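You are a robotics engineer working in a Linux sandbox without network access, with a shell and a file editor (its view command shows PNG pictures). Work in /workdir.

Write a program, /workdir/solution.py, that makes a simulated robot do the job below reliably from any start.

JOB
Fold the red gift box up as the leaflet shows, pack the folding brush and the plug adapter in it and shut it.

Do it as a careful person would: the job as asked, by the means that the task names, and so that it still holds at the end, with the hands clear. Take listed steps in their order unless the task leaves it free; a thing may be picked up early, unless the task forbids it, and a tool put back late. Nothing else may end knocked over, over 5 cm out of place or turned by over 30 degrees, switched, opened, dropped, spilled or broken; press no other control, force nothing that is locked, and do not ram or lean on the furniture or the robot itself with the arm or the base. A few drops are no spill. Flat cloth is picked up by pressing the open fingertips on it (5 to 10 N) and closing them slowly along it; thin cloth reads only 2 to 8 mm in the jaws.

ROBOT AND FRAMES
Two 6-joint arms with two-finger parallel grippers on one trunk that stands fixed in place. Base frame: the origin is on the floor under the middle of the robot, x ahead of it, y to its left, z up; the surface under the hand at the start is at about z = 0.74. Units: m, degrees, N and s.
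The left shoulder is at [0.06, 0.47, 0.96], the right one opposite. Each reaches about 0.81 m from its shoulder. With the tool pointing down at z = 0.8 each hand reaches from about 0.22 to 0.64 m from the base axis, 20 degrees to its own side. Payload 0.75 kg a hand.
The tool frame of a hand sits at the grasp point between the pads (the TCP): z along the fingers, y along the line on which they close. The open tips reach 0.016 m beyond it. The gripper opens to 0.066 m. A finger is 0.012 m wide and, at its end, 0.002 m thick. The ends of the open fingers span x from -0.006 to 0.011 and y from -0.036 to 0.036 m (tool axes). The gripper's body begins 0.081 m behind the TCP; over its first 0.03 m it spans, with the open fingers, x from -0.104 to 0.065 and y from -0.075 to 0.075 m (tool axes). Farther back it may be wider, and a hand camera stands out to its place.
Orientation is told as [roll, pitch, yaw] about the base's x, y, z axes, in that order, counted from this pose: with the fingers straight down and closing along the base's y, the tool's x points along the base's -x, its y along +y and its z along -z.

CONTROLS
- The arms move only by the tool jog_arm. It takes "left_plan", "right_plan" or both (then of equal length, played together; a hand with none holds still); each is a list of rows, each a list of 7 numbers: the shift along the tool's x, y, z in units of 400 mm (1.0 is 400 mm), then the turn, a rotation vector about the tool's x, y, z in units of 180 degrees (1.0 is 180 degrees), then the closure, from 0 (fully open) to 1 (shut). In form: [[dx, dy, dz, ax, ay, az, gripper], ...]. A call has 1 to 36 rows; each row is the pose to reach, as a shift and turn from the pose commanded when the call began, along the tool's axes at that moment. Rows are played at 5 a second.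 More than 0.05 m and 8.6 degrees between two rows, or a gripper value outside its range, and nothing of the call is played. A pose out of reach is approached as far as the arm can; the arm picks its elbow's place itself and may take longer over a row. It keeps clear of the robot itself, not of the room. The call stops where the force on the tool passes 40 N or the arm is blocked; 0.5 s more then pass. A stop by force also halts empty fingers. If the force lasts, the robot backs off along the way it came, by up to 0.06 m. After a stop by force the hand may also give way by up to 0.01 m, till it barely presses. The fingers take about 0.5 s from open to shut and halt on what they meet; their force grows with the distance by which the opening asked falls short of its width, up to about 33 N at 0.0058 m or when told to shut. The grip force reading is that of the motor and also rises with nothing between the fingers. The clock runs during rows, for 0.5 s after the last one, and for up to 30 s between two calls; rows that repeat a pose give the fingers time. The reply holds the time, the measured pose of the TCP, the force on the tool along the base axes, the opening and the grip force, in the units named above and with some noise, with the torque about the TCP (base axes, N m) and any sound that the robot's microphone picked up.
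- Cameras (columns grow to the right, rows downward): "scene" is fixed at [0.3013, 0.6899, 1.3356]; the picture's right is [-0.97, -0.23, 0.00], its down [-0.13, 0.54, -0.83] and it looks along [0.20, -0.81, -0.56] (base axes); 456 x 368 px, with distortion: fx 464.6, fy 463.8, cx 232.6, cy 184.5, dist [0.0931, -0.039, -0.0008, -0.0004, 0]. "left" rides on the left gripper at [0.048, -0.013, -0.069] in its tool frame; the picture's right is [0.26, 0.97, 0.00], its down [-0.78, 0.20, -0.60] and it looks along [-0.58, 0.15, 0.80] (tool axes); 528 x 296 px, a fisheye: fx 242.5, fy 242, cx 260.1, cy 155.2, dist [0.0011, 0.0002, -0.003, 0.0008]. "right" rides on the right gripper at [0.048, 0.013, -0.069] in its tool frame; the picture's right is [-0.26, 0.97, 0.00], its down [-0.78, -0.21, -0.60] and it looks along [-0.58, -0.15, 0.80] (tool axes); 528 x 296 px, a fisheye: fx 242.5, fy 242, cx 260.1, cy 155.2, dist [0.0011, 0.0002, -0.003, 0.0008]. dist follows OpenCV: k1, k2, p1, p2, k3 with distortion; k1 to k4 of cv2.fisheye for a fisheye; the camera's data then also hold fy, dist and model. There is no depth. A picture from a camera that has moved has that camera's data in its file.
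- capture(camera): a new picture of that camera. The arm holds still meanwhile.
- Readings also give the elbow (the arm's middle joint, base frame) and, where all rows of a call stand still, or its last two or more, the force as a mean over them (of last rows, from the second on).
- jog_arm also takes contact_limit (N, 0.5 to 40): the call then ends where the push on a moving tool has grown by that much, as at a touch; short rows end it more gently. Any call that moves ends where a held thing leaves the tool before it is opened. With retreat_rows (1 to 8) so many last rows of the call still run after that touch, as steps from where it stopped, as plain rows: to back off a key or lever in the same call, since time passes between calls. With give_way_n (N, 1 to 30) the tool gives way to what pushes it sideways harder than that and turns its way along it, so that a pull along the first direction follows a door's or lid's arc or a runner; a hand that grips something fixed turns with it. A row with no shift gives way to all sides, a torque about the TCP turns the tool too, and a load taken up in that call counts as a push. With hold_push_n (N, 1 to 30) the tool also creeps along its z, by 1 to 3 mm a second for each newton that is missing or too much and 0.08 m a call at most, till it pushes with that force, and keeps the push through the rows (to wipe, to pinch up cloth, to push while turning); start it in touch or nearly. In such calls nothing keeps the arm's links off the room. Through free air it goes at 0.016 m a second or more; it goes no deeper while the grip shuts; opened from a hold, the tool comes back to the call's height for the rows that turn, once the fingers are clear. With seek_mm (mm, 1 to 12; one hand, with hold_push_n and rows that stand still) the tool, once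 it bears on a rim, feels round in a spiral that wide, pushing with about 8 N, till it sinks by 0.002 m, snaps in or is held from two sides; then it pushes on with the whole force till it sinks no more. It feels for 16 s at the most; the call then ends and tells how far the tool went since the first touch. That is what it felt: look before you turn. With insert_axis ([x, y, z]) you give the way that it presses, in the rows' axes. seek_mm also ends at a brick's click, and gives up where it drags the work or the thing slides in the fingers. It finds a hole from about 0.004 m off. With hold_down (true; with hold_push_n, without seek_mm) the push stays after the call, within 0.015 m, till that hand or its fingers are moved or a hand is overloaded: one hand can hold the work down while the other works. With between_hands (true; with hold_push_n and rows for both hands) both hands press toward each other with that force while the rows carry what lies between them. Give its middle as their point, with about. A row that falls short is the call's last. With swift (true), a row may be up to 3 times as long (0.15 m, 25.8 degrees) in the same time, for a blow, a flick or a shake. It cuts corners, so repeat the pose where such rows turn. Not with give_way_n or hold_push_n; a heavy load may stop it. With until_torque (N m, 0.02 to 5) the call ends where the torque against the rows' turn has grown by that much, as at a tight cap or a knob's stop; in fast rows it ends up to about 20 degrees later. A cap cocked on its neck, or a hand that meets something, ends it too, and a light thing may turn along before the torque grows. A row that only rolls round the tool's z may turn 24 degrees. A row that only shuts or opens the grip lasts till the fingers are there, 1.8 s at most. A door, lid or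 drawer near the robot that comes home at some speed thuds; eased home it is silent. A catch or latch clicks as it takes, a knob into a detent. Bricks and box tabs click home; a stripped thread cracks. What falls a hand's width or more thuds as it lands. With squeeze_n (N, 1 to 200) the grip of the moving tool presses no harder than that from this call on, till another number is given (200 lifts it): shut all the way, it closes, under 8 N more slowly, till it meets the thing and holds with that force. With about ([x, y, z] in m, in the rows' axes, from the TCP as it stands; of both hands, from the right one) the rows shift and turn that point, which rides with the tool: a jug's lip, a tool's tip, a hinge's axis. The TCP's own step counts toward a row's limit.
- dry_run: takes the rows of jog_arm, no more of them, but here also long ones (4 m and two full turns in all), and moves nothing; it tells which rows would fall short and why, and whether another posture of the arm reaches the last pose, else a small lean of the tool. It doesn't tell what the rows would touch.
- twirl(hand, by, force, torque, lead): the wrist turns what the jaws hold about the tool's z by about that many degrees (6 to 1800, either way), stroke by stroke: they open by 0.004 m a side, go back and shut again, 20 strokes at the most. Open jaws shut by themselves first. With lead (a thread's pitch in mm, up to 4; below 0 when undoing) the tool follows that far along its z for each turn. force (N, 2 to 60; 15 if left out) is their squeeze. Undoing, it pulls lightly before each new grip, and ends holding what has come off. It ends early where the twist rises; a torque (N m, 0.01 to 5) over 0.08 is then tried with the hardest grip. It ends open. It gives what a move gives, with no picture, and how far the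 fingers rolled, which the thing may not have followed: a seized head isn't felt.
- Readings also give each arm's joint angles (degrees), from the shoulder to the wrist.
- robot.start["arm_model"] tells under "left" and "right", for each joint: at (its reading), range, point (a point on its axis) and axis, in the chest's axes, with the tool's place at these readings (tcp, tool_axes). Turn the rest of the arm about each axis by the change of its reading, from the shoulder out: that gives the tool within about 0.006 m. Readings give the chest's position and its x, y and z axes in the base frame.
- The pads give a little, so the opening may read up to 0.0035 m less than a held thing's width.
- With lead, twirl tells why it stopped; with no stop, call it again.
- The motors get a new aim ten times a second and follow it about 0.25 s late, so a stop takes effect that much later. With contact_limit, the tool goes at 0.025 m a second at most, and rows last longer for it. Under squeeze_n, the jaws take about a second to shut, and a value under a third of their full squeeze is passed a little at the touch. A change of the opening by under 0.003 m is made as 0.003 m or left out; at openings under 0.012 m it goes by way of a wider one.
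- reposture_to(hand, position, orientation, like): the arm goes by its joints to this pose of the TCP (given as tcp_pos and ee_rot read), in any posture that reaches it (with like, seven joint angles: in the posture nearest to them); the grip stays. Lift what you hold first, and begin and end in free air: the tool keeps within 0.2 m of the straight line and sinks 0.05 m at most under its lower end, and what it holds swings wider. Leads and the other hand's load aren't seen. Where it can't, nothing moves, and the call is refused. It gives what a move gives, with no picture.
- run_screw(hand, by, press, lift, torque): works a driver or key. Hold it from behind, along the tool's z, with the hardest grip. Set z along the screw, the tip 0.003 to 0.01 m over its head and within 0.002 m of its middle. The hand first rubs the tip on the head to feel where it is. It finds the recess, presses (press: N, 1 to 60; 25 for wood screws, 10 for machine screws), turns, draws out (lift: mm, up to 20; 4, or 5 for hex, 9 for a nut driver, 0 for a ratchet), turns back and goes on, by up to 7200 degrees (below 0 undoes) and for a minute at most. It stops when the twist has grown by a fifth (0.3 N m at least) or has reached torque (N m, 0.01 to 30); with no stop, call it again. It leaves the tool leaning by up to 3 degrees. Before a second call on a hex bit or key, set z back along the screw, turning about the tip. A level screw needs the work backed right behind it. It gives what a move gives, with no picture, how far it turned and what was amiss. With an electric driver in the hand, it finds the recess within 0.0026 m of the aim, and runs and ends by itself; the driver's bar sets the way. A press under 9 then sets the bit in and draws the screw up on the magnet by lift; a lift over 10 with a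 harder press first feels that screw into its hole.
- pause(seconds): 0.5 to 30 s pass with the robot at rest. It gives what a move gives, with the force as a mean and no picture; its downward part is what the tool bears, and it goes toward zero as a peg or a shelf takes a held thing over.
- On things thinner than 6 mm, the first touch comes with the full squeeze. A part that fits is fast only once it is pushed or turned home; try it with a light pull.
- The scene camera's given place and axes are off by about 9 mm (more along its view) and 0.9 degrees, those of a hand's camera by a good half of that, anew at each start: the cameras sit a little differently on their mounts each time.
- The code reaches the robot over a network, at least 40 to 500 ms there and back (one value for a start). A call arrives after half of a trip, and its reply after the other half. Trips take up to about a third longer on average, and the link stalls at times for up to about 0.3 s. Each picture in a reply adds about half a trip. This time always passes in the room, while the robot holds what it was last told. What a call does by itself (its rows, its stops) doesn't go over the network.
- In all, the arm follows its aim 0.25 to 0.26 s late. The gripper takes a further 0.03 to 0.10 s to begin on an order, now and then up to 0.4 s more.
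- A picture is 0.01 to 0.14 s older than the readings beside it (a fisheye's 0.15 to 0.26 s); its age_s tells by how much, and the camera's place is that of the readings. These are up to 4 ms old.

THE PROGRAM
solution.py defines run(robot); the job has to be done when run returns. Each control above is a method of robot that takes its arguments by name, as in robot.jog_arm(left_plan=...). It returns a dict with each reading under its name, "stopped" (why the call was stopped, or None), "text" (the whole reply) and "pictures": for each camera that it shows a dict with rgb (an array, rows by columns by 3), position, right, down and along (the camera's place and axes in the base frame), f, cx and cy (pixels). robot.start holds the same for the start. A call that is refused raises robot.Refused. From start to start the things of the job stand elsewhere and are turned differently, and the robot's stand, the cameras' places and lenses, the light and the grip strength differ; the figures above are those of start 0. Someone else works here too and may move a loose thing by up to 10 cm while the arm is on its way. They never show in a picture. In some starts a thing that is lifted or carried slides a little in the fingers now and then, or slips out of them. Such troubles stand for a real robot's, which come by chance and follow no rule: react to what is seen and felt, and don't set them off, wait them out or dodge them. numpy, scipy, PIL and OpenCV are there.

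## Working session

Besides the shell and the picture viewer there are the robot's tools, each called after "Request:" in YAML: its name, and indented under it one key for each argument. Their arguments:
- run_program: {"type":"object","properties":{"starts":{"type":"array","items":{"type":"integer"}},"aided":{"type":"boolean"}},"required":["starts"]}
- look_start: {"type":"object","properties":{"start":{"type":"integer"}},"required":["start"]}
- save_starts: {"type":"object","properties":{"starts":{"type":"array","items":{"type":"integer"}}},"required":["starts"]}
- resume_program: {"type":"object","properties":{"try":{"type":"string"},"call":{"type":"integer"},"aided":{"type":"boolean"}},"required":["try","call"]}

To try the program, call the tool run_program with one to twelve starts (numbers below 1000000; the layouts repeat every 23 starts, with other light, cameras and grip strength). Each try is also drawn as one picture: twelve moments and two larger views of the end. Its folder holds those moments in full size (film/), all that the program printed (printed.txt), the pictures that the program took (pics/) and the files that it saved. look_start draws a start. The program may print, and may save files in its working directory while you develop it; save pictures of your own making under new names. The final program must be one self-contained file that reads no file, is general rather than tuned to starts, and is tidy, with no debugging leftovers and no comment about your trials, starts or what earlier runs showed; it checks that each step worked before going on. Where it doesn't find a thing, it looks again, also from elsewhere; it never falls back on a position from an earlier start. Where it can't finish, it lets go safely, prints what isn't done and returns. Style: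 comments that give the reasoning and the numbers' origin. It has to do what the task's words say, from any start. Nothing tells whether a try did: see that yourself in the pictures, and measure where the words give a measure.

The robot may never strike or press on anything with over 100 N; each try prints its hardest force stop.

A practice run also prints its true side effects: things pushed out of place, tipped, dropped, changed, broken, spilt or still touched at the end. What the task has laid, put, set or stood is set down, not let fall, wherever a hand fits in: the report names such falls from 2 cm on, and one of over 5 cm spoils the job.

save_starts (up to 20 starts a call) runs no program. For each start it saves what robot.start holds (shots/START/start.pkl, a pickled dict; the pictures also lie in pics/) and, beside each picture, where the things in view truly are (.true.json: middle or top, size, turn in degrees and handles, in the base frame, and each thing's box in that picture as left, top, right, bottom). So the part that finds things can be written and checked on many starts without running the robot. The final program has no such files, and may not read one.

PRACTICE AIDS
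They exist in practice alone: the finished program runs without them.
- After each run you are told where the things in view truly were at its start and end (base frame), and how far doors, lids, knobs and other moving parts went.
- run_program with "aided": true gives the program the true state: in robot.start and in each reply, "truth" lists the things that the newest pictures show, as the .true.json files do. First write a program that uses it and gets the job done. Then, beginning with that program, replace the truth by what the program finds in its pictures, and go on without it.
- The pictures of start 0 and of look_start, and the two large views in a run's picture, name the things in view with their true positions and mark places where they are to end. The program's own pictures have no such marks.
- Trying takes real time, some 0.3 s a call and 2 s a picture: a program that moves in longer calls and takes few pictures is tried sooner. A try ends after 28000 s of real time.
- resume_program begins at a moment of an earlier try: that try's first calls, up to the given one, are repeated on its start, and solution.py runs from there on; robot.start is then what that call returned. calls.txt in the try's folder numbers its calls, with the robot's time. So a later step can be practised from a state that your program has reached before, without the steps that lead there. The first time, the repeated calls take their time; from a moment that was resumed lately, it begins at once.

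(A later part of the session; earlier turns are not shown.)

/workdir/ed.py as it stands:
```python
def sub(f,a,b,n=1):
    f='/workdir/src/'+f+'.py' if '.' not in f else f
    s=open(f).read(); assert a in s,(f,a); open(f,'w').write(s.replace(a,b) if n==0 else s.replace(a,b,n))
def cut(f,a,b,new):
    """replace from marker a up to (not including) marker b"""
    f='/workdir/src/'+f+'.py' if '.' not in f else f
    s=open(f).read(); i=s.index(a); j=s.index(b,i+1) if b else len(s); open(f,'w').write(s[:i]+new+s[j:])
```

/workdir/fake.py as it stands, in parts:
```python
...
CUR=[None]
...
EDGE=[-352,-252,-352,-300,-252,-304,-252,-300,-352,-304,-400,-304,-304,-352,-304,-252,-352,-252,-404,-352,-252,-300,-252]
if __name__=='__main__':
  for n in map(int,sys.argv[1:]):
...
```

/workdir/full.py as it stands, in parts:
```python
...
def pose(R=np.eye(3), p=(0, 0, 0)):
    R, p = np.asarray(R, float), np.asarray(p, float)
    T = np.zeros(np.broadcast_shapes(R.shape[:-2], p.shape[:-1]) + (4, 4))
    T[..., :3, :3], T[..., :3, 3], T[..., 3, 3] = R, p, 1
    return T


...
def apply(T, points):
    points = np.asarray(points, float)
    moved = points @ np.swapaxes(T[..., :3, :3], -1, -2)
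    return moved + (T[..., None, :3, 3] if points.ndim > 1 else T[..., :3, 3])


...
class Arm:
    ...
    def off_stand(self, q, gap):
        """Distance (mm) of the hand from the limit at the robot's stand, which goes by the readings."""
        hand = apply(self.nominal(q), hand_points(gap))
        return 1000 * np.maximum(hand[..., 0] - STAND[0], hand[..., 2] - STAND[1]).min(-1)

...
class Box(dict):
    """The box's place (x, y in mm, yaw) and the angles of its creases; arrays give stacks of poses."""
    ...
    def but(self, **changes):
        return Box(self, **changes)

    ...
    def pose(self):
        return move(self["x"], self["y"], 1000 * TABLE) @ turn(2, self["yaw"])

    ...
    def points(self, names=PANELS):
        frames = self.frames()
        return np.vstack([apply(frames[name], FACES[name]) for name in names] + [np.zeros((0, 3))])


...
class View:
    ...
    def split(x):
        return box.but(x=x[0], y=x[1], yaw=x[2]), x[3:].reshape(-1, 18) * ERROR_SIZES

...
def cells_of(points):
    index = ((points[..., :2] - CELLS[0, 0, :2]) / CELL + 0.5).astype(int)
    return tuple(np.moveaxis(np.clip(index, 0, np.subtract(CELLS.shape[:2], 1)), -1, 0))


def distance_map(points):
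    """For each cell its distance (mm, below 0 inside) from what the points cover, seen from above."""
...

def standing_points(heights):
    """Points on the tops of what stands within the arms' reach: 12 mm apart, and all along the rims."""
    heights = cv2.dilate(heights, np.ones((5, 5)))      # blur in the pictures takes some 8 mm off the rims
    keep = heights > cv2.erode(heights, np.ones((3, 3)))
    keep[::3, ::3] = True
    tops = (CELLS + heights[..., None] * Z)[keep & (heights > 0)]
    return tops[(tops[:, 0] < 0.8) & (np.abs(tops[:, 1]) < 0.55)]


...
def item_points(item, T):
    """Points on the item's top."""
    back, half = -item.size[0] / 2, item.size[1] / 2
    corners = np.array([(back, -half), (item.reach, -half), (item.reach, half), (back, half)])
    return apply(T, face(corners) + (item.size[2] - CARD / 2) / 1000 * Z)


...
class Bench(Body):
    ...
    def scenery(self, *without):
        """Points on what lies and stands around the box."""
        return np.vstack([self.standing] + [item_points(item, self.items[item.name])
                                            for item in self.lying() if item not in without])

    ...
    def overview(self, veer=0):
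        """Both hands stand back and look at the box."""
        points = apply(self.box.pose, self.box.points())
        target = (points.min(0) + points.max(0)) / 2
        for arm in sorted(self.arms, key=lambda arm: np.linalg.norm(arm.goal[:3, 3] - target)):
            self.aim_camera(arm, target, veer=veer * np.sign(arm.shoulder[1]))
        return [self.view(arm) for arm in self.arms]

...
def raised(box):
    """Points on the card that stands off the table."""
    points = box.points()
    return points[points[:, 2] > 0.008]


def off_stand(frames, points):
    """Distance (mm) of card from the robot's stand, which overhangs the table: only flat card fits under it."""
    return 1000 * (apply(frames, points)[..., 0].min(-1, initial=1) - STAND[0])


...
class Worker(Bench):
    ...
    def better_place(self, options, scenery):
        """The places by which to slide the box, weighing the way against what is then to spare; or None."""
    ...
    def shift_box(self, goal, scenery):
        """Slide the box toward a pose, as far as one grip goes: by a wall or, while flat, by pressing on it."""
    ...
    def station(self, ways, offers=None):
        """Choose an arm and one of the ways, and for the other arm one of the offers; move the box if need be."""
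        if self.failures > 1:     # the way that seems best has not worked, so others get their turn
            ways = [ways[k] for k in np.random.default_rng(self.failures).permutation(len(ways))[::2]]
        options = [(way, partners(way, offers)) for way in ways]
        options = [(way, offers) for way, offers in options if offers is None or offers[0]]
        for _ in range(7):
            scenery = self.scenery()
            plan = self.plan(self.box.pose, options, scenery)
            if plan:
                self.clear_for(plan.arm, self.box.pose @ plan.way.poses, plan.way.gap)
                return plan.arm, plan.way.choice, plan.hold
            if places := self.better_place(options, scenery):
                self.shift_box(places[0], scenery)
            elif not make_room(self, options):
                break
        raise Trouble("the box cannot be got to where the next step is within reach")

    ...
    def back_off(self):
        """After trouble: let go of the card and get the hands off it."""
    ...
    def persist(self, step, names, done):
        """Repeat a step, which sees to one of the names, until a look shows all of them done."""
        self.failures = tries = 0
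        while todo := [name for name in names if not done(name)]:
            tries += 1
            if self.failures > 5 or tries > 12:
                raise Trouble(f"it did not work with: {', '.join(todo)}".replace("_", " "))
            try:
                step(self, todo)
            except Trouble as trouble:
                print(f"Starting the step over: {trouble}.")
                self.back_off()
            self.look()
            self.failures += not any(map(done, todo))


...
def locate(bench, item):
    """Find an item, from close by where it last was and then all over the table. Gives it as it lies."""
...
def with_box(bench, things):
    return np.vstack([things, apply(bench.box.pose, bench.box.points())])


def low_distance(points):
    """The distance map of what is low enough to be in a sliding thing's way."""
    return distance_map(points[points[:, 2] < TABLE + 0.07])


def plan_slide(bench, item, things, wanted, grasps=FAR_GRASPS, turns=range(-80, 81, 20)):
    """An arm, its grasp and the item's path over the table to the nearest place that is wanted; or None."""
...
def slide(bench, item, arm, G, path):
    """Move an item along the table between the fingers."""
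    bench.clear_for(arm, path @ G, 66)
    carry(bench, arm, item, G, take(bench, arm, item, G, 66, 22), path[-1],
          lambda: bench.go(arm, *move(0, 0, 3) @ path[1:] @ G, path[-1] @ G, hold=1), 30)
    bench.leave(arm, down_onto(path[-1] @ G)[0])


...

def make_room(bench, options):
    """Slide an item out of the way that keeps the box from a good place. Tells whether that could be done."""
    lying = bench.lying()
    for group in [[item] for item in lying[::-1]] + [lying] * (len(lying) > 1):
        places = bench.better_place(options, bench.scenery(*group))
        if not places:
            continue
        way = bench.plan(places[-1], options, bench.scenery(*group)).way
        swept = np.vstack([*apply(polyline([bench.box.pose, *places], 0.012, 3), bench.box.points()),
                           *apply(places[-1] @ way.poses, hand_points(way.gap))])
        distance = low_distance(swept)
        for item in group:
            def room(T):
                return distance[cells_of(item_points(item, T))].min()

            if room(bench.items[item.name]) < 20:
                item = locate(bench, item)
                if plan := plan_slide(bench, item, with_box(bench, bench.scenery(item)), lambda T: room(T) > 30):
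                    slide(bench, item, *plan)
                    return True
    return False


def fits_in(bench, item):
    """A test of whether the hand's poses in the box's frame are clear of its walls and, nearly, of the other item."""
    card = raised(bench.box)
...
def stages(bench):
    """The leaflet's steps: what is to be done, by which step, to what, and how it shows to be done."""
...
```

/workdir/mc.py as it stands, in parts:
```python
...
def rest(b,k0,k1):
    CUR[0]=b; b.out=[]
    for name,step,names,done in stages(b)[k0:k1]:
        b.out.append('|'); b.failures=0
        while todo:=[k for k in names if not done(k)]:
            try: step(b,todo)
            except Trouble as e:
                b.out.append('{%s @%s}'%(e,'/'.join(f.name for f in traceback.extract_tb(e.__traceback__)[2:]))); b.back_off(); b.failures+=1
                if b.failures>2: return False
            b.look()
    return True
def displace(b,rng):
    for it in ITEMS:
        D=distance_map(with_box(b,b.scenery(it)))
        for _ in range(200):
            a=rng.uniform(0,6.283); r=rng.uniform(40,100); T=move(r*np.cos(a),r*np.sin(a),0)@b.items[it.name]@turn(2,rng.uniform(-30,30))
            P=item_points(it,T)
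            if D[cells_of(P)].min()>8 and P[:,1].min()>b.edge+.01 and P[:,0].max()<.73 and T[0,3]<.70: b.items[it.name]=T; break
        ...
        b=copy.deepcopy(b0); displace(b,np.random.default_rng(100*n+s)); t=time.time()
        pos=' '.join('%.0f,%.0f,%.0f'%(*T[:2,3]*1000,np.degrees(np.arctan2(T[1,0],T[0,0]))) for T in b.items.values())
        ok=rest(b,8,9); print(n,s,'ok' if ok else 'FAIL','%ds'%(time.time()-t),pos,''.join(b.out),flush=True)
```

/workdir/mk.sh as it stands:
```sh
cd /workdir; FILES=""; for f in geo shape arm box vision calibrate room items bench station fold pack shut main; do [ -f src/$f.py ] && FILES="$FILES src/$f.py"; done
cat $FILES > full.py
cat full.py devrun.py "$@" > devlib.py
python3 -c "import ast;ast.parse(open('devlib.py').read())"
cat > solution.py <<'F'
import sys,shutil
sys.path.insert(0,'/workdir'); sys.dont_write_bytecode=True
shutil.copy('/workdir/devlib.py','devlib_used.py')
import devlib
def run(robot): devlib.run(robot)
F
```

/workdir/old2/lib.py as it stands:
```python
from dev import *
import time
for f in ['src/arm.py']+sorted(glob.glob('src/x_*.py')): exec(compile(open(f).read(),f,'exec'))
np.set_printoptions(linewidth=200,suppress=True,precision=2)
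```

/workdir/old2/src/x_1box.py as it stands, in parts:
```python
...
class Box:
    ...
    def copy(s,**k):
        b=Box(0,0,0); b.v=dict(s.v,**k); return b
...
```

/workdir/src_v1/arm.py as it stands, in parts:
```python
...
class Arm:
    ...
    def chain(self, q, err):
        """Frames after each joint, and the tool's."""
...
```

```bash
cd /workdir && cat > exp.py <<'E'
def body(b,resumed):
    chain(b,resumed,12)
E
sh mk.sh exp.py; cp runs/115_start2308/ck_s7_580.pkl resume.pkl; ls runs/*/ck_s0_*.pkl | wc -l;  ls runs/*/ck_s0_*.pkl | sed 's/.*runs\///; s/\/ck.*//' | tr '\n' ' '
```

```text
53
066_start1 066_start8 069_start1 069_start5 069_start8 085_start0 085_start1 085_start2 085_start3 086_start0 086_start1 086_start2 086_start3 088_start10 088_start12 088_start4 088_start7 088_start9 089_start11 089_start4 089_start5 089_start6 089_start7 089_start9 094_start13 094_start14 094_start15 094_start16 094_start17 094_start18 099_start0 099_start16 099_start19 099_start20 099_start21 099_start22 106_start1 106_start2 106_start26 106_start33 106_start39 106_start8 107_start23 107_start27 107_start28 107_start29 107_start30 107_start32 107_start34 107_start35 107_start36 107_start37 115_start2308 
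```

Request:
resume_program:
  try: "115_start2308"
  call: 580
  aided: true

```text
start 2308: the program ran to its end; ended at 1548 s after 279 calls; force stops 0; side effects: none; picture: runs/116_start2308/film.png
truly, at the start (base frame, m): red gift box middle [0.355, -0.144, 0.741], turned 2.0 degrees; folding brush middle [0.575, -0.019, 0.75], turned 47.0 degrees; red gift box inside top [0.355, -0.142, 0.743], turned 2.0 degrees; plug adapter middle [0.59, -0.214, 0.751], turned -128.0 degrees; lamp lens middle [0.437, 0.635, 0.753], turned -90.0 degrees; medium roller middle [0.509, 0.634, 0.771], turned -90.0 degrees; heat dial middle [0.437, 0.696, 0.748], turned -50.0 degrees; small roller middle [0.437, 0.759, 0.771], turned -90.0 degrees; small roller middle [0.509, 0.696, 0.771], turned -90.0 degrees; red gift box inner wall middle [0.362, -0.302, 0.741], turned to -0.0 degrees (shut 90.0, open 0.0); red gift box wall top middle [0.361, -0.271, 0.741], turned to -0.0 degrees (shut 90.0, open 0.0); red gift box right front ear middle [0.479, -0.232, 0.741], turned to -0.0 degrees (shut 90.0, open 0.0); red gift box front wall middle [0.359, -0.239, 0.741], turned to -0.0 degrees (shut 90.0, open 0.0); air baffle middle [0.47, 0.535, 0.752], turned -90.0 degrees; medium roller middle [0.509, 0.759, 0.771], turned -90.0 degrees; large roller middle [0.581, 0.634, 0.771], turned -90.0 degrees
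truly, at the end (base frame, m): red gift box right lid wing middle [0.37, 0.127, 0.777], turned to 88.1 degrees (shut 90.0, open 0.0); red gift box right back ear middle [0.314, 0.096, 0.77], turned to 89.5 degrees (shut 90.0, open 0.0); red gift box right side middle [0.374, 0.132, 0.77], turned to 89.4 degrees (shut 90.0, open 0.0); red gift box left back ear middle [0.327, -0.028, 0.77], turned to 89.5 degrees (shut 90.0, open 0.0); red gift box left lid wing middle [0.389, -0.047, 0.777], turned to 88.1 degrees (shut 90.0, open 0.0); red gift box lid middle [0.376, 0.04, 0.798], turned to 92.6 degrees (shut 90.0, open 0.0); red gift box left side middle [0.393, -0.051, 0.77], turned to 89.4 degrees (shut 90.0, open 0.0); red gift box back wall middle [0.316, 0.033, 0.77], turned to 87.8 degrees (shut 90.0, open 0.0); red gift box wall top middle [0.447, 0.047, 0.799], turned to 80.6 degrees (shut 90.0, open 0.0); red gift box inner wall middle [0.443, 0.047, 0.772], turned to 98.6 degrees (shut 90.0, open 0.0); short finger middle [0.465, 0.195, 0.76], turned -90.0 degrees; red gift box front wall middle [0.45, 0.048, 0.77], turned to 89.6 degrees (shut 90.0, open 0.0); long finger middle [0.465, 0.245, 0.766], turned -90.0 degrees; long finger middle [0.515, 0.195, 0.766], turned -90.0 degrees; short finger middle [0.515, 0.245, 0.76], turned -90.0 degrees; long finger middle [0.565, 0.195, 0.766], turned -90.0 degrees
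truly, parts that move: red gift box inner wall turns from 90 (shut) to 0 (open) degrees: -0 at the start, -0 to 110.1 on the way, 98.6 at the end; red gift box wall top turns from 90 (shut) to 0 (open) degrees: -0 at the start, -0 to 98.3 on the way, 80.6 at the end; red gift box right front ear turns from 90 (shut) to 0 (open) degrees: -0 at the start, -35.6 to 151.8 on the way, 89.6 at the end; red gift box front wall turns from 90 (shut) to 0 (open) degrees: -0 at the start, -0 to 90.5 on the way, 89.6 at the end; red gift box left front ear turns from 90 (shut) to 0 (open) degrees: -0 at the start, -31.4 to 148.4 on the way, 89.6 at the end; red gift box left side turns from 90 (shut) to 0 (open) degrees: -0 at the start, -0 to 149.5 on the way, 89.4 at the end; red gift box left back ear turns from 90 (shut) to 0 (open) degrees: 0 at the start, -31.8 to 150.1 on the way, 89.5 at the end; red gift box left lid wing turns from 90 (shut) to 0 (open) degrees: 0 at the start, 0 to 125.1 on the way, 88.1 at the end
```

```bash
cd /workdir && cp full.py solution.py && grep -v "^    \|glance\|grip\|anchor\|NOTE" runs/116_start2308/dev.txt | cut -c1-150 | head -14; cat > ex_sv.py <<'E'
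import glob,pickle,devlib
S={}
for p in sorted(glob.glob('runs/*/ck_s0_*.pkl')):
    run=p.split('/')[1]
    if int(run[:3])<85: continue
    try:
        r=pickle.load(open(p,'rb')); S[run]=dict(n=int(run.split('start')[1])%23,box=dict(r.box),standing=r.standing,items=dict(r.items),edge=r.edge)
    except Exception as e: print(run,e)
pickle.dump(S,open('surveys.pkl','wb')); print(len(S),sorted({v['n'] for v in S.values()}),[k for k,v in S.items() if len(v['items'])<2])
E
python ex_sv.py
cat > mc2.py <<'E'
from fake import *
import copy
S=pickle.load(open('surveys.pkl','rb')); RUNS=sorted(S)
class Drift(FakeBench):
    def look(s):
        for _ in range(5):
            d=s.rng.normal(0,[5,5,1.2])*(1 if not s.box.locked else .5); B=s.box.but(x=s.box['x']+d[0],y=s.box['y']+d[1],yaw=s.box['yaw']+d[2])
            c=B.points(); D=distance_map(s.scenery())
            def m(B):
                P=apply(B.pose,c[c[:,2]<.07]); return np.array([D[cells_of(P)].min()+2,off_stand(B.pose,raised(B)[raised(B)[:,2]<.07]),1000*(P[:,1].min()-s.edge)+30])
            if np.all(m(B)>=np.minimum(m(s.box),0)): s.box=B; break
        super().look()
def make(seed):
    run=RUNS[seed%len(RUNS)]; r=S[run]; b=Drift(r['n']); b.rng=rng=np.random.default_rng(seed)
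    b.box=Box(r['box']); b.standing=r['standing']+np.r_[rng.normal(0,.004,2),0]; b.edge=r['edge']+.004*rng.integers(-1,2)
    b.items={k:pose(p=np.r_[rng.normal(0,.004,2),0])@T for k,T in b.items.items()}; b.overview(); return run,b
def play(b,k0=0,seed=None):
    CUR[0]=b
    for k,(name,step,names,done) in list(enumerate(stages(b)))[k0:]:
        b.out.append('|%d'%k); b.failures=0; n=0
        while todo:=[k for k in names if not done(k)]:
            n+=1; keep=copy.deepcopy(b)
            try: step(b,todo)
            except Trouble as e:
                b.out.append('{%s @%s}'%(str(e)[:40],'/'.join(f.name for f in traceback.extract_tb(e.__traceback__)[2:]))); b.back_off()
                if seed is not None and not b.failures: keep.k=k; pickle.dump(keep,open('v/mc_%d_%d.pkl'%(seed,k),'wb'))
                b.failures+=1
                if b.failures>3: return False
            b.look()
            if n>14: b.out.append('LOOP'); return False
    return True
if __name__=='__main__':
  import mc2
  for seed in map(int,sys.argv[1:]):
    run,b=mc2.make(seed); t=time.time()
    _d=detour
    def dd(*a):
        r=_d(*a); b.out.append('D%d'%len(r or ())); return r
    lib.detour=dd
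    try: ok=play(b,0,seed)
    except Exception as e: ok=False; b.out.append('CRASH '+traceback.format_exc().replace('\n',' ')[-400:])
    print(seed,run,'ok' if ok else 'FAIL','%ds'%(time.time()-t),'shifts',b.shifts,'low %.0f/%.0f'%b.low,''.join(b.out),flush=True)
E
export OMP_NUM_THREADS=1 OPENBLAS_NUM_THREADS=1; (seq 0 143 | xargs -P2 -n1 python3 mc2.py > m2.txt 2>&1 &) ; sleep 420; cut -c1-260 m2.txt
```

```text
== 7 raise the flap and the back wall
596 look 0.003 0.003 (442 -151 88.7) RW=71 LW=78 | err -0 -2 -0.6 LW+6
596  shifted (442 -151 88.7) RW=71 LW=78 | err -0 -2 -0.6 LW+6
610 look 0.002 0.002 (432 -111 129.2) RW=71 LW=75 | err 1 -2 -0.6 
610  shifted (432 -111 129.2) RW=71 LW=75 | err 1 -2 -0.6 
626 look 0.002 0.002 (386 -33 179.0) RW=70 LW=75 | err 1 -2 -0.5 
626  shifted (386 -33 179.0) RW=70 LW=75 | err 1 -2 -0.5 
628 station R Spot(name='flap', spin=-1, along=0)
647 look 0.002 0.002 0.002 (383 -32 179.5) flap=29 RW=70 LW=75 | err 1 -1 -0.6 
679 look 0.012 0.012 0.012 (382 -30 179.8) back=39 lid=5 flap=52 RW=70 LW=75 | err 1 -1 -0.3 lid+5
MARK s8 679 pics 122 wall 508 cpu 40 sim 1237
== 8 pack the brush and the adapter
   find fold 0.78 [573.2 -24.7]
   find fold 0.90 [573.6 -24.5]
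48 [0, 1, 2, 3, 4, 5, 6, 7, 8, 9, 10, 11, 12, 13, 14, 15, 16, 17, 18, 19, 20, 21, 22] []
1 085_start1 ok 23s shifts 3 low 6/3 |0RpRpp|1RpR|2RpLR(304,7,-20)L|3(370,-33,-9)Rp|4Rp|5|6LL|7pL|8R~p597,195~L|9Lp|10(386,50,80)L|11L
0 085_start0 ok 27s shifts 9 low 11/10 |0R(356,-129,-20)(368,-130,-18)(367,-128,-19)(370,-134,-21)pRpp|1pRR|2RpRR(349,-141,-11)R|3Rp|4Rp|5|6(338,-105,-1)L(312,-249,-29)pRpp|7p(294,-13,-1)pL|8~f555,81~LR|9Lp|10(387,53,80)L|11L
2 085_start2 ok 22s shifts 7 low 6/16 |0R(403,-173,0)R|1RpR|2RRpR(350,-173,1)R|3Rp|4(341,-104,0)Rp|5|6L(319,-267,-20)pRpp|7p(311,-11,-0)pL|8~f511,-37~RR|9Lp|10(360,30,57)(387,52,81)L|11L
3 085_start3 ok 19s shifts 7 low -1/15 |0R(402,-71,1)R|1pR(384,-86,1)R|2RpRR(347,-6,0)L|3Rp|4Rp|5|6(342,-29,-11)L(326,-72,-19)L|7pL|8~f572,131~LR|9Lp|10(372,26,59)(387,48,80)L|11L
5 086_start1 ok 21s shifts 5 low 8/3 |0RpRpp|1RpR|2RpLR(344,-73,-50)R|3p(370,-47,-10)Rp|4p(366,-6,-2)Rp|5|6L(370,-31,-10)L|7pL|8R~p596,195~L|9Lp|10(384,51,81)L|11L
4 086_start0 ok 25s shifts 7 low 8/2 |0R(351,-139,-19)(356,-148,-21)(372,-151,-18)pRpp|1pRR|2RRRpR|3Rp|4(344,-117,2)Rp|5|6L(315,-250,-31)pRpp|7p(297,-4,-1)pL|8~f539,83~LR|9Lp|10(387,51,80)L|11L
7 086_start3 ok 19s shifts 5 low 4/7 |0R(393,-92,-12)pR|1RpR|2RpRRp(310,-3,-12)L|3Rp|4Rp|5|6L(324,-50,-19)L|7pL|8~f579,146~LR|9Lp|10(373,26,56)(386,46,79)L|11L
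6 086_start2 ok 22s shifts 6 low 8/-1 |0R(406,-161,-0)pR|1RpR|2RRpR(339,-146,0)R|3Rp|4(317,-112,1)Rp|5|6L(397,-290,-0)pRpp|7p(347,-14,-1)pL|8~f520,-40~RR|9Lp|10(390,44,79)L|11L
9 088_start12 ok 20s shifts 8 low 2/13 |0RD0~p596,-129~(397,-83,9)R|1R(365,-99,9)R|2RRpR(306,-41,9)L|3(369,-55,9)Rp|4Rp|5|6L(400,-109,-1)L|7(311,-29,-0)pL|8~f533,66~LR|9Lp|10(371,25,58)(386,50,80)L|11L
8 088_start10 ok 30s shifts 5 low 4/3 |0RpRp|1RpR|2RpRRR|3Rp|4p(350,-171,1)Rp|5|6(335,-164,10)L(321,-271,-20)pRpp|7p(309,-10,-0)pL|8~f496,21~LR|9Lp|10(371,13,80)L|11L
10 088_start4 ok 35s shifts 11 low 3/-3 |0L(353,-49,32)(372,-55,29)R|1R(355,18,30)L|2LR(386,-37,31)pL(353,-52,21)R|3(401,27,19)Rp|4Rp|5|6(384,28,30)L(444,-30,110)R|7D2(430,12,40)(340,29,-0)pL|8L~p520,-70~R|9Lp|10(381,53,80)L|11L
11 088_start7 ok 35s shifts 13 low 3/11 |0(295,-66,-32)RD3(298,-54,-2)D2(314,-3,3)D2(336,108,19)(363,110,31)pLpp|1LpL|2RLLp(378,113,31)pL|3D3p(314,48,10)(321,-15,6)(324,-28,-1)Rp|4Rp|5|6L(321,-111,-21)L|7(296,-30,-10)pL|8RR|9Lp|10(361,32,60)(383,49,80)L|11L
12 088_start9 ok 21s shifts 7 low 8/17 |0R(403,-87,-10)pR|1pRR|2RpRR(313,-132,1)R|3(333,-125,1)Rp|4(340,-67,-1)Rp|5|6L(402,-93,-1)L|7(296,-14,1)pL|8~f570,132~LR|9Lp|10(399,111,71)L|11pL
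13 089_start11 ok 17s shifts 8 low 6/8 |0R(375,-72,7)(383,-65,9)R|1R(368,-85,11)R|2RRpR(317,-50,11)L|3(374,-68,12)Rp|4Rp|5|6L(399,-112,0)L|7(309,-13,-0)pL|8~f577,108~LR|9Lp|10(390,47,80)L|11L
15 089_start5 ok 19s shifts 5 low 8/11 |0pLppL|1LpL|2LpLR(362,-98,30)R|3(402,-85,21)Rp|4Rp|5|6L(398,-68,1)L|7(370,27,0)pL|8DRAG652,164~~f567,94~LR|9Lp|10(382,51,80)L|11L
14 089_start4 ok 28s shifts 10 low 3/-0 |0L(356,-37,32)(367,-62,30)R|1R(365,35,30)L|2LRpLp(345,-36,20)R|3(418,-68,28)Rp|4(379,-46,30)Rp|5|6L(447,-52,100)R|7D2(433,-10,50)(346,19,11)L|8L~p525,-73~R|9Lp|10(382,52,80)L|11L
16 089_start6 ok 21s shifts 5 low 2/8 |0R(387,-51,-32)pRpp|1RpR|2pLRRp(310,15,-20)L|3(353,29,-9)Rp|4Rp|5|6L(368,-31,-10)L|7pL|8~f602,154~LR|9Lp|10(379,48,79)L|11L
17 089_start7 ok 20s shifts 7 low 6/1 |0~f516,-210~R(371,-105,-29)pRpp|1RpR|2RpRR(321,-94,-39)R|3(356,-85,-11)Rp|4Rp|5|6L(377,-94,-9)L|7(292,-49,-10)pL|8RR|9Lp|10(364,32,59)(383,47,80)L|11L
18 089_start9 ok 21s shifts 7 low 2/8 |0R(405,-113,-0)pR|1RpR|2RRpRp(309,-34,2)L|3(322,-51,-0)Rp|4Rp|5|6L(374,-93,-10)L|7(292,-50,-20)pL|8~f554,101~LR|9Lp|10(369,30,59)(385,51,80)L|11L
19 094_start13 ok 22s shifts 7 low 1/1 |0R(394,-135,10)R|1RR|2RRpR(345,-150,10)R|3(375,-149,7)Rp|4(387,-124,10)Rp|5|6L(328,-267,-20)pRpp|7p(313,8,-1)pL|8R~p563,-87~R|9Lp|10(389,49,81)L|11L
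20 094_start14 ok 18s shifts 5 low -1/10 |0R(403,-90,-1)R|1RR|2RpRRp(325,-12,-0)L|3Rp|4Rp|5|6L(319,-28,-20)L|7pL|8~f527,-56~R~p607,-214~R|9Lp|10(372,31,55)(379,51,81)L|11L
21 094_start15 ok 20s shifts 6 low 6/1 |0R(391,-7,30)L|1RLpp|2LpLR(348,-51,20)R|3(407,-56,21)Rp|4(401,-35,19)Rp|5|6L(400,-30,0)L|7pL|8~f596,163~L~p571,-127~R|9Lp|10(389,47,78)L|11L
23 094_start17 ok 18s shifts 5 low 6/-3 |0pLppp(396,67,20)L|1LpL|2LRpLp(340,-21,21)R|3p(393,-32,20)Rp|4Rp|5|6L(400,-31,-1)L|7pL|8~f592,189~LR|9Lp|10(381,49,80)L|11L
22 094_start16 ok 24s shifts 6 low 1/13 |0R(384,-159,-2)(398,-149,-2)pRpp|1pRR|2RRpR(345,-141,3)R|3Rp|4Rp|5|6L(309,-250,-29)pRpp|7p(297,-9,0)pL|8~f551,91~LR|9Lp|10(385,49,80)L|11L
24 094_start18 ok 28s shifts 7 low -0/6 |0R(395,-150,19)R|1RR|2RRpR(354,-166,11)R|3(378,-174,10)Rp|4Rp|5|6(369,-192,19)L(326,-271,-20)pRpp|7p(310,7,1)pL|8~f486,49~L~p539,-94~R|9Lp|10(384,11,92)L|11L
25 099_start0 ok 27s shifts 9 low 7/10 |0R(367,-146,-20)(367,-150,-20)(368,-146,-20)(370,-160,-22)pRpp|1pRR|2RpRRp(365,-168,-11)R|3Rp|4(356,-134,3)Rp|5|6L(329,-271,-20)pRpp|7p(310,13,0)pL|8~f555,98~LR|9Lp|10(384,50,79)L|11L
27 099_start19 ok 22s shifts 9 low 4/-3 |0R(340,-149,20)R|1R(361,-150,21)R|2RR(384,-147,21)pR(344,-150,11)R|3(367,-149,11)Rp|4(372,-113,9)Rp|5|6L(401,-90,-1)L|7(370,29,0)pL|8~f551,87~L~p628,-254~R|9Lp|10(385,49,79)L|11L
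26 099_start16 ok 24s shifts 6 low 3/3 |0R(398,-158,-2)pRpp|1pRR|2RRpR(356,-174,-0)R|3Rp|4(331,-112,-1)Rp|5|6L(306,-249,-30)pRpp|7p(292,-31,-0)pL|8~f539,90~LR|9Lp|10(376,49,74)L|11L
28 099_start20 ok 17s shifts 6 low 5/13 |0R(365,-38,4)(400,-69,7)R|1R(371,-68,0)R|2RpRR(343,-20,-1)L|3Rp|4Rp|5|6L(370,-31,-10)L|7pL|8LR|9Lp|10(385,50,80)L|11L
29 099_start21 ok 17s shifts 6 low 7/9 |0R(385,-109,-30)pRpp|1pRR|2RRpL(329,-92,-40)R|3(363,-81,-9)Rp|4Rp|5|6L(365,-91,1)L|7(310,6,0)pL|8RR|9Lp|10(378,51,80)L|11L
30 099_start22 ok 18s shifts 5 low -0/-3 |0(392,11,40)LpLpp|1LpL|2LRpLp(342,-28,20)R|3p(402,-29,20)Rp|4Rp|5|6L(403,-29,-1)L|7pL|8~f606,196~L~p575,-150~R|9Lp|10(382,45,80)L|11L
31 106_start1 ok 18s shifts 5 low 1/14 |0RpRpp|1RpR|2pLRR(338,-68,-51)R|3(373,-54,-10)Rp|4p(370,-14,-0)Rp|5|6L(405,-9,-1)L|7pL|8R~p596,201~L|9Lp|10(387,49,80)L|11L
33 106_start26 ok 15s shifts 7 low 5/-3 |0R(394,-69,1)R|1RR|2RRpR(343,-32,10)L|3p(374,-26,10)Rp|4Rp|5|6(370,-46,9)L(399,-67,0)L|7(372,35,-1)pL|8~f583,142~LR|9Lp|10(381,50,80)L|11L
32 106_start2 ok 21s shifts 6 low 9/11 |0R(399,-169,-1)pRpp|1RR|2RpRR(360,-174,-0)R|3Rp|4(337,-117,-0)Rp|5|6L(321,-269,-20)pRpp|7p(311,9,-1)pL|8~f524,-47~RR|9Lp|10(382,48,80)L|11L
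35 106_start39 ok 18s shifts 7 low 3/13 |0R(396,-147,1)R|1RpR|2RpRR(342,-147,-2)R|3Rp|4(336,-116,-1)Rp|5|6L(311,-252,-30)pRpp|7p(310,-11,-1)pL|8~f536,91~LR|9Lp|10(361,30,60)(388,51,80)L|11L
```

```bash
cd /workdir && sleep 575; wc -l m2.txt
```

```text
93 m2.txt
```

```bash
cd /workdir && for i in $(seq 57); do pgrep -f mc2.py >/dev/null || break; sleep 10; done; wc -l m2.txt; grep -c " ok " m2.txt; grep "FAIL\|{\|D[0-9]" m2.txt | cut -c1-420
```

```text
144 m2.txt
144
9 088_start12 ok 20s shifts 8 low 2/13 |0RD0~p596,-129~(397,-83,9)R|1R(365,-99,9)R|2RRpR(306,-41,9)L|3(369,-55,9)Rp|4Rp|5|6L(400,-109,-1)L|7(311,-29,-0)pL|8~f533,66~LR|9Lp|10(371,25,58)(386,50,80)L|11L
10 088_start4 ok 35s shifts 11 low 3/-3 |0L(353,-49,32)(372,-55,29)R|1R(355,18,30)L|2LR(386,-37,31)pL(353,-52,21)R|3(401,27,19)Rp|4Rp|5|6(384,28,30)L(444,-30,110)R|7D2(430,12,40)(340,29,-0)pL|8L~p520,-70~R|9Lp|10(381,53,80)L|11L
11 088_start7 ok 35s shifts 13 low 3/11 |0(295,-66,-32)RD3(298,-54,-2)D2(314,-3,3)D2(336,108,19)(363,110,31)pLpp|1LpL|2RLLp(378,113,31)pL|3D3p(314,48,10)(321,-15,6)(324,-28,-1)Rp|4Rp|5|6L(321,-111,-21)L|7(296,-30,-10)pL|8RR|9Lp|10(361,32,60)(383,49,80)L|11L
14 089_start4 ok 28s shifts 10 low 3/-0 |0L(356,-37,32)(367,-62,30)R|1R(365,35,30)L|2LRpLp(345,-36,20)R|3(418,-68,28)Rp|4(379,-46,30)Rp|5|6L(447,-52,100)R|7D2(433,-10,50)(346,19,11)L|8L~p525,-73~R|9Lp|10(382,52,80)L|11L
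41 107_start30 ok 30s shifts 12 low 7/11 |0RD4(285,-54,-10)D3(290,10,6)D2(339,92,21)(374,87,30)pLpp|1LpL|2RpLp(362,101,41)LL|3D3p(316,54,12)(318,-15,6)(326,-44,2)Rp|4Rp|5|6L(320,-87,-20)L|7(298,-70,-20)pL|8RR|9Lp|10(371,26,58)(383,53,80)L|11L
44 107_start35 ok 23s shifts 11 low 6/11 |0RD3(336,51,20)D2(359,74,29)(368,73,28)pLpp|1LpL|2pLR(350,89,29)Lp(314,7,12)R|3(330,-9,3)Rp|4Rp|5|6(339,-32,0)L(357,-112,-10)L|7(294,-9,-11)pL|8~f535,65~LR|9Lp|10(361,35,57)(381,51,79)L|11L
47 115_start2308 ok 50s shifts 12 low 6/6 |0R(405,-163,1)R|1RpR|2RRpR(351,-161,1)R|3Rp|4(380,-150,29)Rp|5|6L(402,-288,-0)pRpp|7D3p(449,-164,90)p(386,-29,-171)pR|8(341,-29,-170)(339,-28,-170)(343,-32,-170)(340,-30,-170)L~f520,-42~RR|9(357,-50,-180)Rp|10(366,29,90)L|11L
57 088_start12 ok 28s shifts 12 low 4/12 |0RD3(314,-21,15)D3(345,46,19)D2(333,64,20)(373,73,29)pLpp|1pLL|2RpL(356,65,30)L(330,174,14)pL|3D2p(308,-4,7)(321,-37,-2)Rp|4Rp|5|6L(354,-109,-10)L|7(295,-28,-10)pL|8~f535,62~LR|9Lp|10(361,33,56)(383,53,80)L|11L
59 088_start7 ok 26s shifts 11 low 3/4 |0(290,-79,-29)RD3(290,-3,9)D2(343,88,19)(363,96,30)pLpp|1LpL|2RpLL(326,158,15)pL|3D2p(307,-3,11)(334,-30,1)Rp|4Rp|5|6L(327,-109,-20)L|7(298,-29,-10)pL|8RR|9Lp|10(361,28,60)(385,51,79)L|11L
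65 089_start7 ok 26s shifts 12 low 8/4 |0RD3(273,-47,-9)D2(304,1,2)D2(339,95,22)(369,83,29)pLpp|1LpL|2RpLL(342,149,11)pL|3D3p(315,10,8)(320,-3,6)(320,-114,0)Rp|4(319,-76,-1)Rp|5|6L(325,-88,-20)L|7pL|8RR|9Lp|10(374,19,59)(383,48,80)L|11L
89 107_start30 ok 21s shifts 12 low 5/5 |0(296,-67,-31)RD3(284,-5,-1)D2(351,110,31)(368,112,38)pLpp|1LpL|2RpLL(349,146,18)pL|3D3p(312,9,8)(314,-15,6)(325,-56,-1)Rp|4Rp|5|6L(323,-110,-20)L|7(298,-72,-20)pL|8RR|9Lp|10(370,28,60)(390,57,81)L|11L
92 107_start35 ok 15s shifts 9 low 5/10 |0RD0~p583,-127~(398,-112,10)R|1RR|2RRpR(339,-52,19)L|3(357,-48,20)(403,-56,20)Rp|4Rp|5|6(401,-86,19)L(398,-88,-0)L|7(314,-50,-0)pL|8~f525,60~LR|9Lp|10(367,25,59)(384,43,80)L|11L
95 115_start2308 ok 40s shifts 9 low 2/11 |0R(397,-165,-0)pRpp|1RpR|2RRpR(357,-173,-2)R|3Rp|4(381,-146,30)Rp|5|6L(403,-291,-0)pRpp|7D3p(445,-173,91)p(396,-27,-179)pR|8p(305,-25,-180)L~f505,-21~RR|9(340,-45,-180)Rp|10(373,33,90)L|11L
105 088_start12 ok 16s shifts 7 low 1/1 |0RD0~p583,-124~(394,-96,8)R|1RR|2RRpRp(317,-20,9)L|3(323,-36,-1)Rp|4Rp|5|6L(400,-89,-0)L|7(295,-54,-20)pL|8~f539,106~LR|9Lp|10(368,30,60)(386,50,80)L|11L
107 088_start7 ok 17s shifts 11 low 5/2 |0RD4(311,-73,-9)D2(298,6,7)D2(342,83,20)(365,91,31)pLpp|1LpL|2pLRL(332,148,16)pL|3p(328,-21,6)(324,-49,1)Rp|4Rp|5|6L(328,-89,-20)L|7(294,-71,-20)pL|8RR|9Lp|10(365,25,59)(383,46,80)L|11L
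134 107_start27 ok 27s shifts 11 low 2/-3 |0L(340,-54,36)(365,-69,31)R|1R(346,-4,20)L|2LR(335,-35,18)Rp(378,-36,28)pL|3(415,-60,31)Rp|4Rp|5|6(401,-27,31)L(449,-32,110)R|7D2(431,-12,51)(334,50,0)L|8L~p543,-93~R|9Lp|10(386,53,79)L|11L
137 107_start30 ok 33s shifts 14 low 5/11 |0(292,-80,-27)RD3(277,-32,-1)D2(335,95,19)(374,88,30)pLpp|1LpL|2RLLp(392,108,42)pL|3D4p(324,72,20)D3p(314,6,10)(318,-8,4)D2(309,-51,14)(328,-50,0)Rp|4Rp|5|6L(323,-90,-19)L|7(294,-45,-10)pL|8RR|9Lp|10(368,28,58)(381,50,80)L|11L
140 107_start35 ok 33s shifts 10 low 2/9 |0R(312,-6,10)(370,108,29)pLpp|1LpL|2RpL(365,74,31)L(328,188,11)pL|3D2p(317,10,12)(321,-4,5)(330,-37,-2)Rp|4Rp|5|6L(383,-252,1)pRpp|7p(308,6,0)pL|8~f527,43~LR|9Lp|10(387,54,80)L|11L
```

```bash
cd /workdir && cat > e.py <<'E'
from ed import *
sub('station','''            if places := self.better_place(options, scenery):
                self.shift_box(places[0], scenery)
            elif not make_room(self, options):
                break
''','''            places = self.better_place(options, scenery)
            stops = len(places) if places else np.inf
            # Sliding an item aside is safer than threading the box past it by several stops.
            if stops > 2 and make_room(self, options, stops):
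                continue
            if not places:
                break
            self.shift_box(places[0], scenery)
''')
sub('pack','''def make_room(bench, options):
    """Slide an item out of the way that keeps the box from a good place. Tells whether that could be done."""
''','''def make_room(bench, options, stops):
    """Slide an item aside so that the box gets to a good place by fewer stops. Tells whether that could be done."""
''')
sub('pack','''        if not places:
            continue
        way = bench''','''        if not places or len(places) >= stops:
            continue
        way = bench''')
E
python e.py; sh mk.sh exp.py; cp final_v1.py solution.py; awk 'length>120' full.py | wc -l
export OMP_NUM_THREADS=1 OPENBLAS_NUM_THREADS=1; grep "D[0-9]" m2.txt | cut -d' ' -f1 | xargs -P2 -n1 python3 mc2.py > m3.txt 2>&1; sort -n m3.txt | cut -c1-300
```

```text
0
9 088_start12 ok 15s shifts 8 low 2/13 |0RD0~p596,-129~(397,-83,9)R|1R(365,-99,9)R|2RRpR(306,-41,9)L|3(369,-55,9)Rp|4Rp|5|6L(400,-109,-1)L|7(311,-29,-0)pL|8~f533,66~LR|9Lp|10(371,25,58)(386,50,80)L|11L
10 088_start4 ok 23s shifts 11 low 3/-3 |0L(353,-49,32)(372,-55,29)R|1R(355,18,30)L|2LR(386,-37,31)pL(353,-52,21)R|3(401,27,19)Rp|4Rp|5|6(384,28,30)L(444,-30,110)R|7D2(430,12,40)(340,29,-0)pL|8L~p520,-70~R|9Lp|10(381,53,80)L|11L
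11 088_start7 ok 17s shifts 8 low 5/6 |0(295,-66,-32)RD3D3~f509,-186~(373,-94,-32)pRpp|1pRR|2pLRR(316,-89,-39)R|3(358,-88,-9)Rp|4Rp|5|6L(373,-88,-10)L|7(292,-49,-19)pL|8RR|9Lp|10(364,33,59)(381,53,80)L|11L
14 089_start4 ok 17s shifts 10 low 3/-0 |0L(356,-37,32)(367,-62,30)R|1R(365,35,30)L|2LRpLp(345,-36,20)R|3(418,-68,28)Rp|4(379,-46,30)Rp|5|6L(447,-52,100)R|7D2(433,-10,50)(346,19,11)L|8L~p525,-73~R|9Lp|10(382,52,80)L|11L
41 107_start30 ok 16s shifts 8 low 6/6 |0RD4D4~f513,-190~(375,-114,-30)pRpp|1pRR|2RRpL(325,-90,-39)R|3(352,-90,-11)Rp|4(341,-73,1)Rp|5|6L(371,-87,-9)L|7(290,-70,-20)pL|8RR|9Lp|10(366,25,59)(385,51,81)L|11L
44 107_start35 ok 14s shifts 8 low 4/11 |0RD3~p584,-160~(375,-62,10)(404,-66,9)R|1R(373,-94,11)R|2RRpR(312,-49,7)L|3(374,-45,7)Rp|4Rp|5|6L(429,-107,9)L|7(314,7,1)pL|8~f535,65~LR|9Lp|10(383,49,79)L|11L
47 115_start2308 ok 97s shifts 12 low 4/6 |0R(405,-163,1)R|1RpR|2RRpR(351,-161,1)R|3Rp|4(380,-150,29)Rp|5|6L(402,-288,-0)pRpp|7D3D3~p664,-282~D3D3p(449,-164,90)p(386,-29,-171)pR|8(341,-29,-170)(339,-28,-170)(343,-32,-170)(340,-30,-170)L~f520,-42~RR|9(357,-50,-180)Rp|10(366,29,90)L|11L
57 088_start12 ok 15s shifts 7 low 3/2 |0RD3~p584,-163~(407,-90,11)R|1RR|2RRpR(327,-34,10)L|3(371,-55,10)Rp|4Rp|5|6L(400,-91,-0)L|7(292,-49,-20)pL|8~fp535,62~LpR|9Lp|10(366,33,60)(386,51,80)L|11L
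59 088_start7 ok 16s shifts 10 low 6/3 |0(290,-79,-29)RD3~p616,-127~(350,45,-88)pL|1R(340,-21,-62)pR|2R(352,-43,-49)RpR(341,-90,-30)pR|3(325,-109,-10)Rp|4(328,-68,-1)Rp|5|6L(322,-73,-20)L|7pL|8RR|9Lp|10(373,23,60)(387,51,80)L|11L
65 089_start7 ok 16s shifts 8 low 9/10 |0RD3D3~f522,-180~(363,-107,-29)pRpp|1pRR|2RpRR(320,-94,-41)R|3(355,-110,-10)Rp|4(357,-71,1)Rp|5|6L(362,-130,-9)L|7(296,-30,-10)pL|8RR|9Lp|10(358,29,56)(379,49,81)L|11L
89 107_start30 ok 15s shifts 10 low 5/-3 |0(296,-67,-31)RD3~p620,-124~(359,55,-91)pL|1R(342,-79,-41)pR|2RR(346,-93,-21)pLp(348,-101,-18)R|3Rp|4p(317,-64,-1)Rp|5|6L(323,-90,-20)L|7(298,-72,-20)pL|8RR|9Lp|10(370,28,60)(390,57,81)L|11L
92 107_start35 ok 14s shifts 9 low 5/10 |0RD0~p583,-127~(398,-112,10)R|1RR|2RRpR(339,-52,19)L|3(357,-48,20)(403,-56,20)Rp|4Rp|5|6(401,-86,19)L(398,-88,-0)L|7(314,-50,-0)pL|8~f525,60~LR|9Lp|10(367,25,59)(384,43,80)L|11L
95 115_start2308 ok 104s shifts 9 low 2/11 |0R(397,-165,-0)pRpp|1RpR|2RRpR(357,-173,-2)R|3Rp|4(381,-146,30)Rp|5|6L(403,-291,-0)pRpp|7D3D3~p673,-276~D3D3p(445,-173,91)p(396,-27,-179)pR|8p(305,-25,-180)L~f505,-21~RR|9(340,-45,-180)Rp|10(373,33,90)L|11L
105 088_start12 ok 16s shifts 7 low 1/1 |0RD0~p583,-124~(394,-96,8)R|1RR|2RRpRp(317,-20,9)L|3(323,-36,-1)Rp|4Rp|5|6L(400,-89,-0)L|7(295,-54,-20)pL|8~f539,106~LR|9Lp|10(368,30,60)(386,50,80)L|11L
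107 088_start7 ok 15s shifts 8 low 6/4 |0RD4D4~f518,-191~(371,-113,-29)pRpp|1pRR|2RpRR(328,-81,-40)R|3(350,-117,-11)Rp|4(333,-72,0)Rp|5|6L(319,-88,-20)L|7(294,-72,-21)pL|8RR|9Lp|10(368,25,59)(383,51,80)L|11L
134 107_start27 ok 20s shifts 11 low 2/-3 |0L(340,-54,36)(365,-69,31)R|1R(346,-4,20)L|2LR(335,-35,18)Rp(378,-36,28)pL|3(415,-60,31)Rp|4Rp|5|6(401,-27,31)L(449,-32,110)R|7D2(431,-12,51)(334,50,0)L|8L~p543,-93~R|9Lp|10(386,53,79)L|11L
137 107_start30 ok 17s shifts 10 low 7/11 |0(292,-80,-27)RD3D3~f530,-171~(367,-112,-31)pRpp|1RpR|2RpR(379,-81,-30)R(332,-92,-38)R|3(354,-108,-10)Rp|4(339,-61,-1)Rp|5|6L(327,-88,-19)L|7(296,-73,-20)pL|8RR|9Lp|10(367,24,59)(384,53,80)L|11L
140 107_start35 ok 24s shifts 10 low 2/9 |0R(312,-6,10)(370,108,29)pLpp|1LpL|2RpL(365,74,31)L(328,188,11)pL|3D2p(317,10,12)(321,-4,5)(330,-37,-2)Rp|4Rp|5|6L(383,-252,1)pRpp|7p(308,6,0)pL|8~f527,43~LR|9Lp|10(387,54,80)L|11L
```

```bash
cd /workdir && cat > e.py <<'E'
from ed import *
sub('pack','''        distance = low_distance(swept)
        for item in group:
            def room(T):
                return distance[cells_of(item_points(item, T))].min()

            if room(bench.items[item.name]) < 20:
                item = locate(bench, item)
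                if plan := plan_slide(bench, item, with_box(bench, bench.scenery(item)), lambda T: room(T) > 30):
                    slide(bench, item, *plan)
                    return True
    return False
''','''        distance = low_distance(swept)

        def room(item, T):
            return distance[cells_of(item_points(item, T))].min()

        crowding = [locate(bench, item) for item in group if room(item, bench.items[item.name]) < 20]
        plans = [plan_slide(bench, item, with_box(bench, bench.scenery(item)), lambda T: room(item, T) > 30)
                 for item in crowding]
        for item, plan in zip(crowding, plans):
            # Moving only one of two is worth a try only where the box has no way at all.
            if plan and (all(plans) or stops == np.inf):
                slide(bench, item, *plan)
                return True
    return False
''')
E
python e.py; sh mk.sh exp.py; cp final_v1.py solution.py; awk 'length>120' full.py | wc -l
export OMP_NUM_THREADS=1 OPENBLAS_NUM_THREADS=1; grep "D[0-9]" m2.txt | cut -d' ' -f1 | xargs -P2 -n1 python3 mc2.py > m4.txt 2>&1; diff <(sort -n m3.txt | cut -d' ' -f1-3,5-) <(sort -n m4.txt | cut -d' ' -f1-3,5-) | grep '>' | cut -c1-300
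```

```text
0
> 47 115_start2308 ok shifts 12 low 6/6 |0R(405,-163,1)R|1RpR|2RRpR(351,-161,1)R|3Rp|4(380,-150,29)Rp|5|6L(402,-288,-0)pRpp|7D3D3p(449,-164,90)p(386,-29,-171)pR|8(341,-29,-170)(339,-28,-170)(343,-32,-170)(340,-30,-170)L~f520,-42~RR|9(357,-50,-180)Rp|10(366,29,90)L|11L
> 95 115_start2308 ok shifts 9 low 2/11 |0R(397,-165,-0)pRpp|1RpR|2RRpR(357,-173,-2)R|3Rp|4(381,-146,30)Rp|5|6L(403,-291,-0)pRpp|7D3D3p(445,-173,91)p(396,-27,-179)pR|8p(305,-25,-180)L~f505,-21~RR|9(340,-45,-180)Rp|10(373,33,90)L|11L
```

```bash
cd /workdir && cat > e.py <<'E'
from ed import *
sub('station','if self.failures > 5 or tries > 12:','if self.failures > 8 or tries > 16:')
E
python e.py; sh mk.sh exp.py; cp final_v1.py solution.py; grep -n "failures" full.py
cat > mc3.py <<'E'
from mc2 import *
from mc import displace
import mc2
class Jolt(Drift):
    def look(s):
        s.nlook+=1
        if s.nlook==s.when and s.box['back']<60:
            c=s.box.points(); D=distance_map(s.scenery())
            for _ in range(200):
                a=s.rng.uniform(0,6.283); r=s.rng.uniform(30,100); B=s.box.but(x=s.box['x']+r*np.cos(a),y=s.box['y']+r*np.sin(a),yaw=s.box['yaw']+s.rng.uniform(-20,20))
                P=apply(B.pose,c[c[:,2]<.07])
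                if D[cells_of(P)].min()>2 and off_stand(B.pose,raised(B))>0 and P[:,1].min()>s.edge-.02 and P[:,0].min()>.12: s.box=B; s.out.append('J(%.0f,%.0f,%.0f)'%(B['x'],B['y'],B['yaw'])); break
        if s.box['back']>25 and not s.moved: s.moved=True; displace(s,s.rng); s.out.append('I'+' '.join('%.0f,%.0f'%tuple(T[:2,3]*1000) for T in s.items.values()))
        super().look()
if __name__=='__main__':
  import mc3
  for seed in map(int,sys.argv[1:]):
    run,b=mc2.make(seed); b.__class__=mc3.Jolt; b.nlook=0; b.when=b.rng.integers(1,30); b.moved=False; t=time.time()
    _d=detour
    def dd(*a):
        r=_d(*a); b.out.append('D%d'%len(r or ())); return r
    lib.detour=dd
    try: ok=play(b,0,seed)
    except Exception as e: ok=False; b.out.append('CRASH '+traceback.format_exc().replace('\n',' ')[-400:])
    print(seed,run,'ok' if ok else 'FAIL','%ds'%(time.time()-t),'shifts',b.shifts,'low %.0f/%.0f'%b.low,''.join(b.out),flush=True)
E
export OMP_NUM_THREADS=1 OPENBLAS_NUM_THREADS=1; (seq 1000 1143 | xargs -P2 -n1 python3 mc3.py > m5.txt 2>&1 &)
mv runs/114_start2308 /tmp/114_start2308; python mont.py 114; mv /tmp/114_start2308 runs/
```

```text
1405:    failures = 0                  # how often the present step has been tried in vain
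1525:        if self.failures > 1:     # the way that seems best has not worked, so others get their turn
1526:            ways = [ways[k] for k in np.random.default_rng(self.failures).permutation(len(ways))[::2]]
1607:        self.failures = tries = 0
1610:            if self.failures > 8 or tries > 16:
1618:            self.failures += not any(map(done, todo))
2024:    return lies_well(bench, name) and (name in bench.laid or bench.failures > 3)
2066:    elif score > item.least or bench.failures < 3:
2331:    keys = [(box["back"] - 10, 0), (65, 0), (88, 0), (90, 18), (90, 30 + 4 * bench.failures), (45, 14)]
2452:    bench.work(arm, *(at(heading, lid) for lid in np.linspace(start, level, 14)), push=1 + bench.failures, hold=SET)
```

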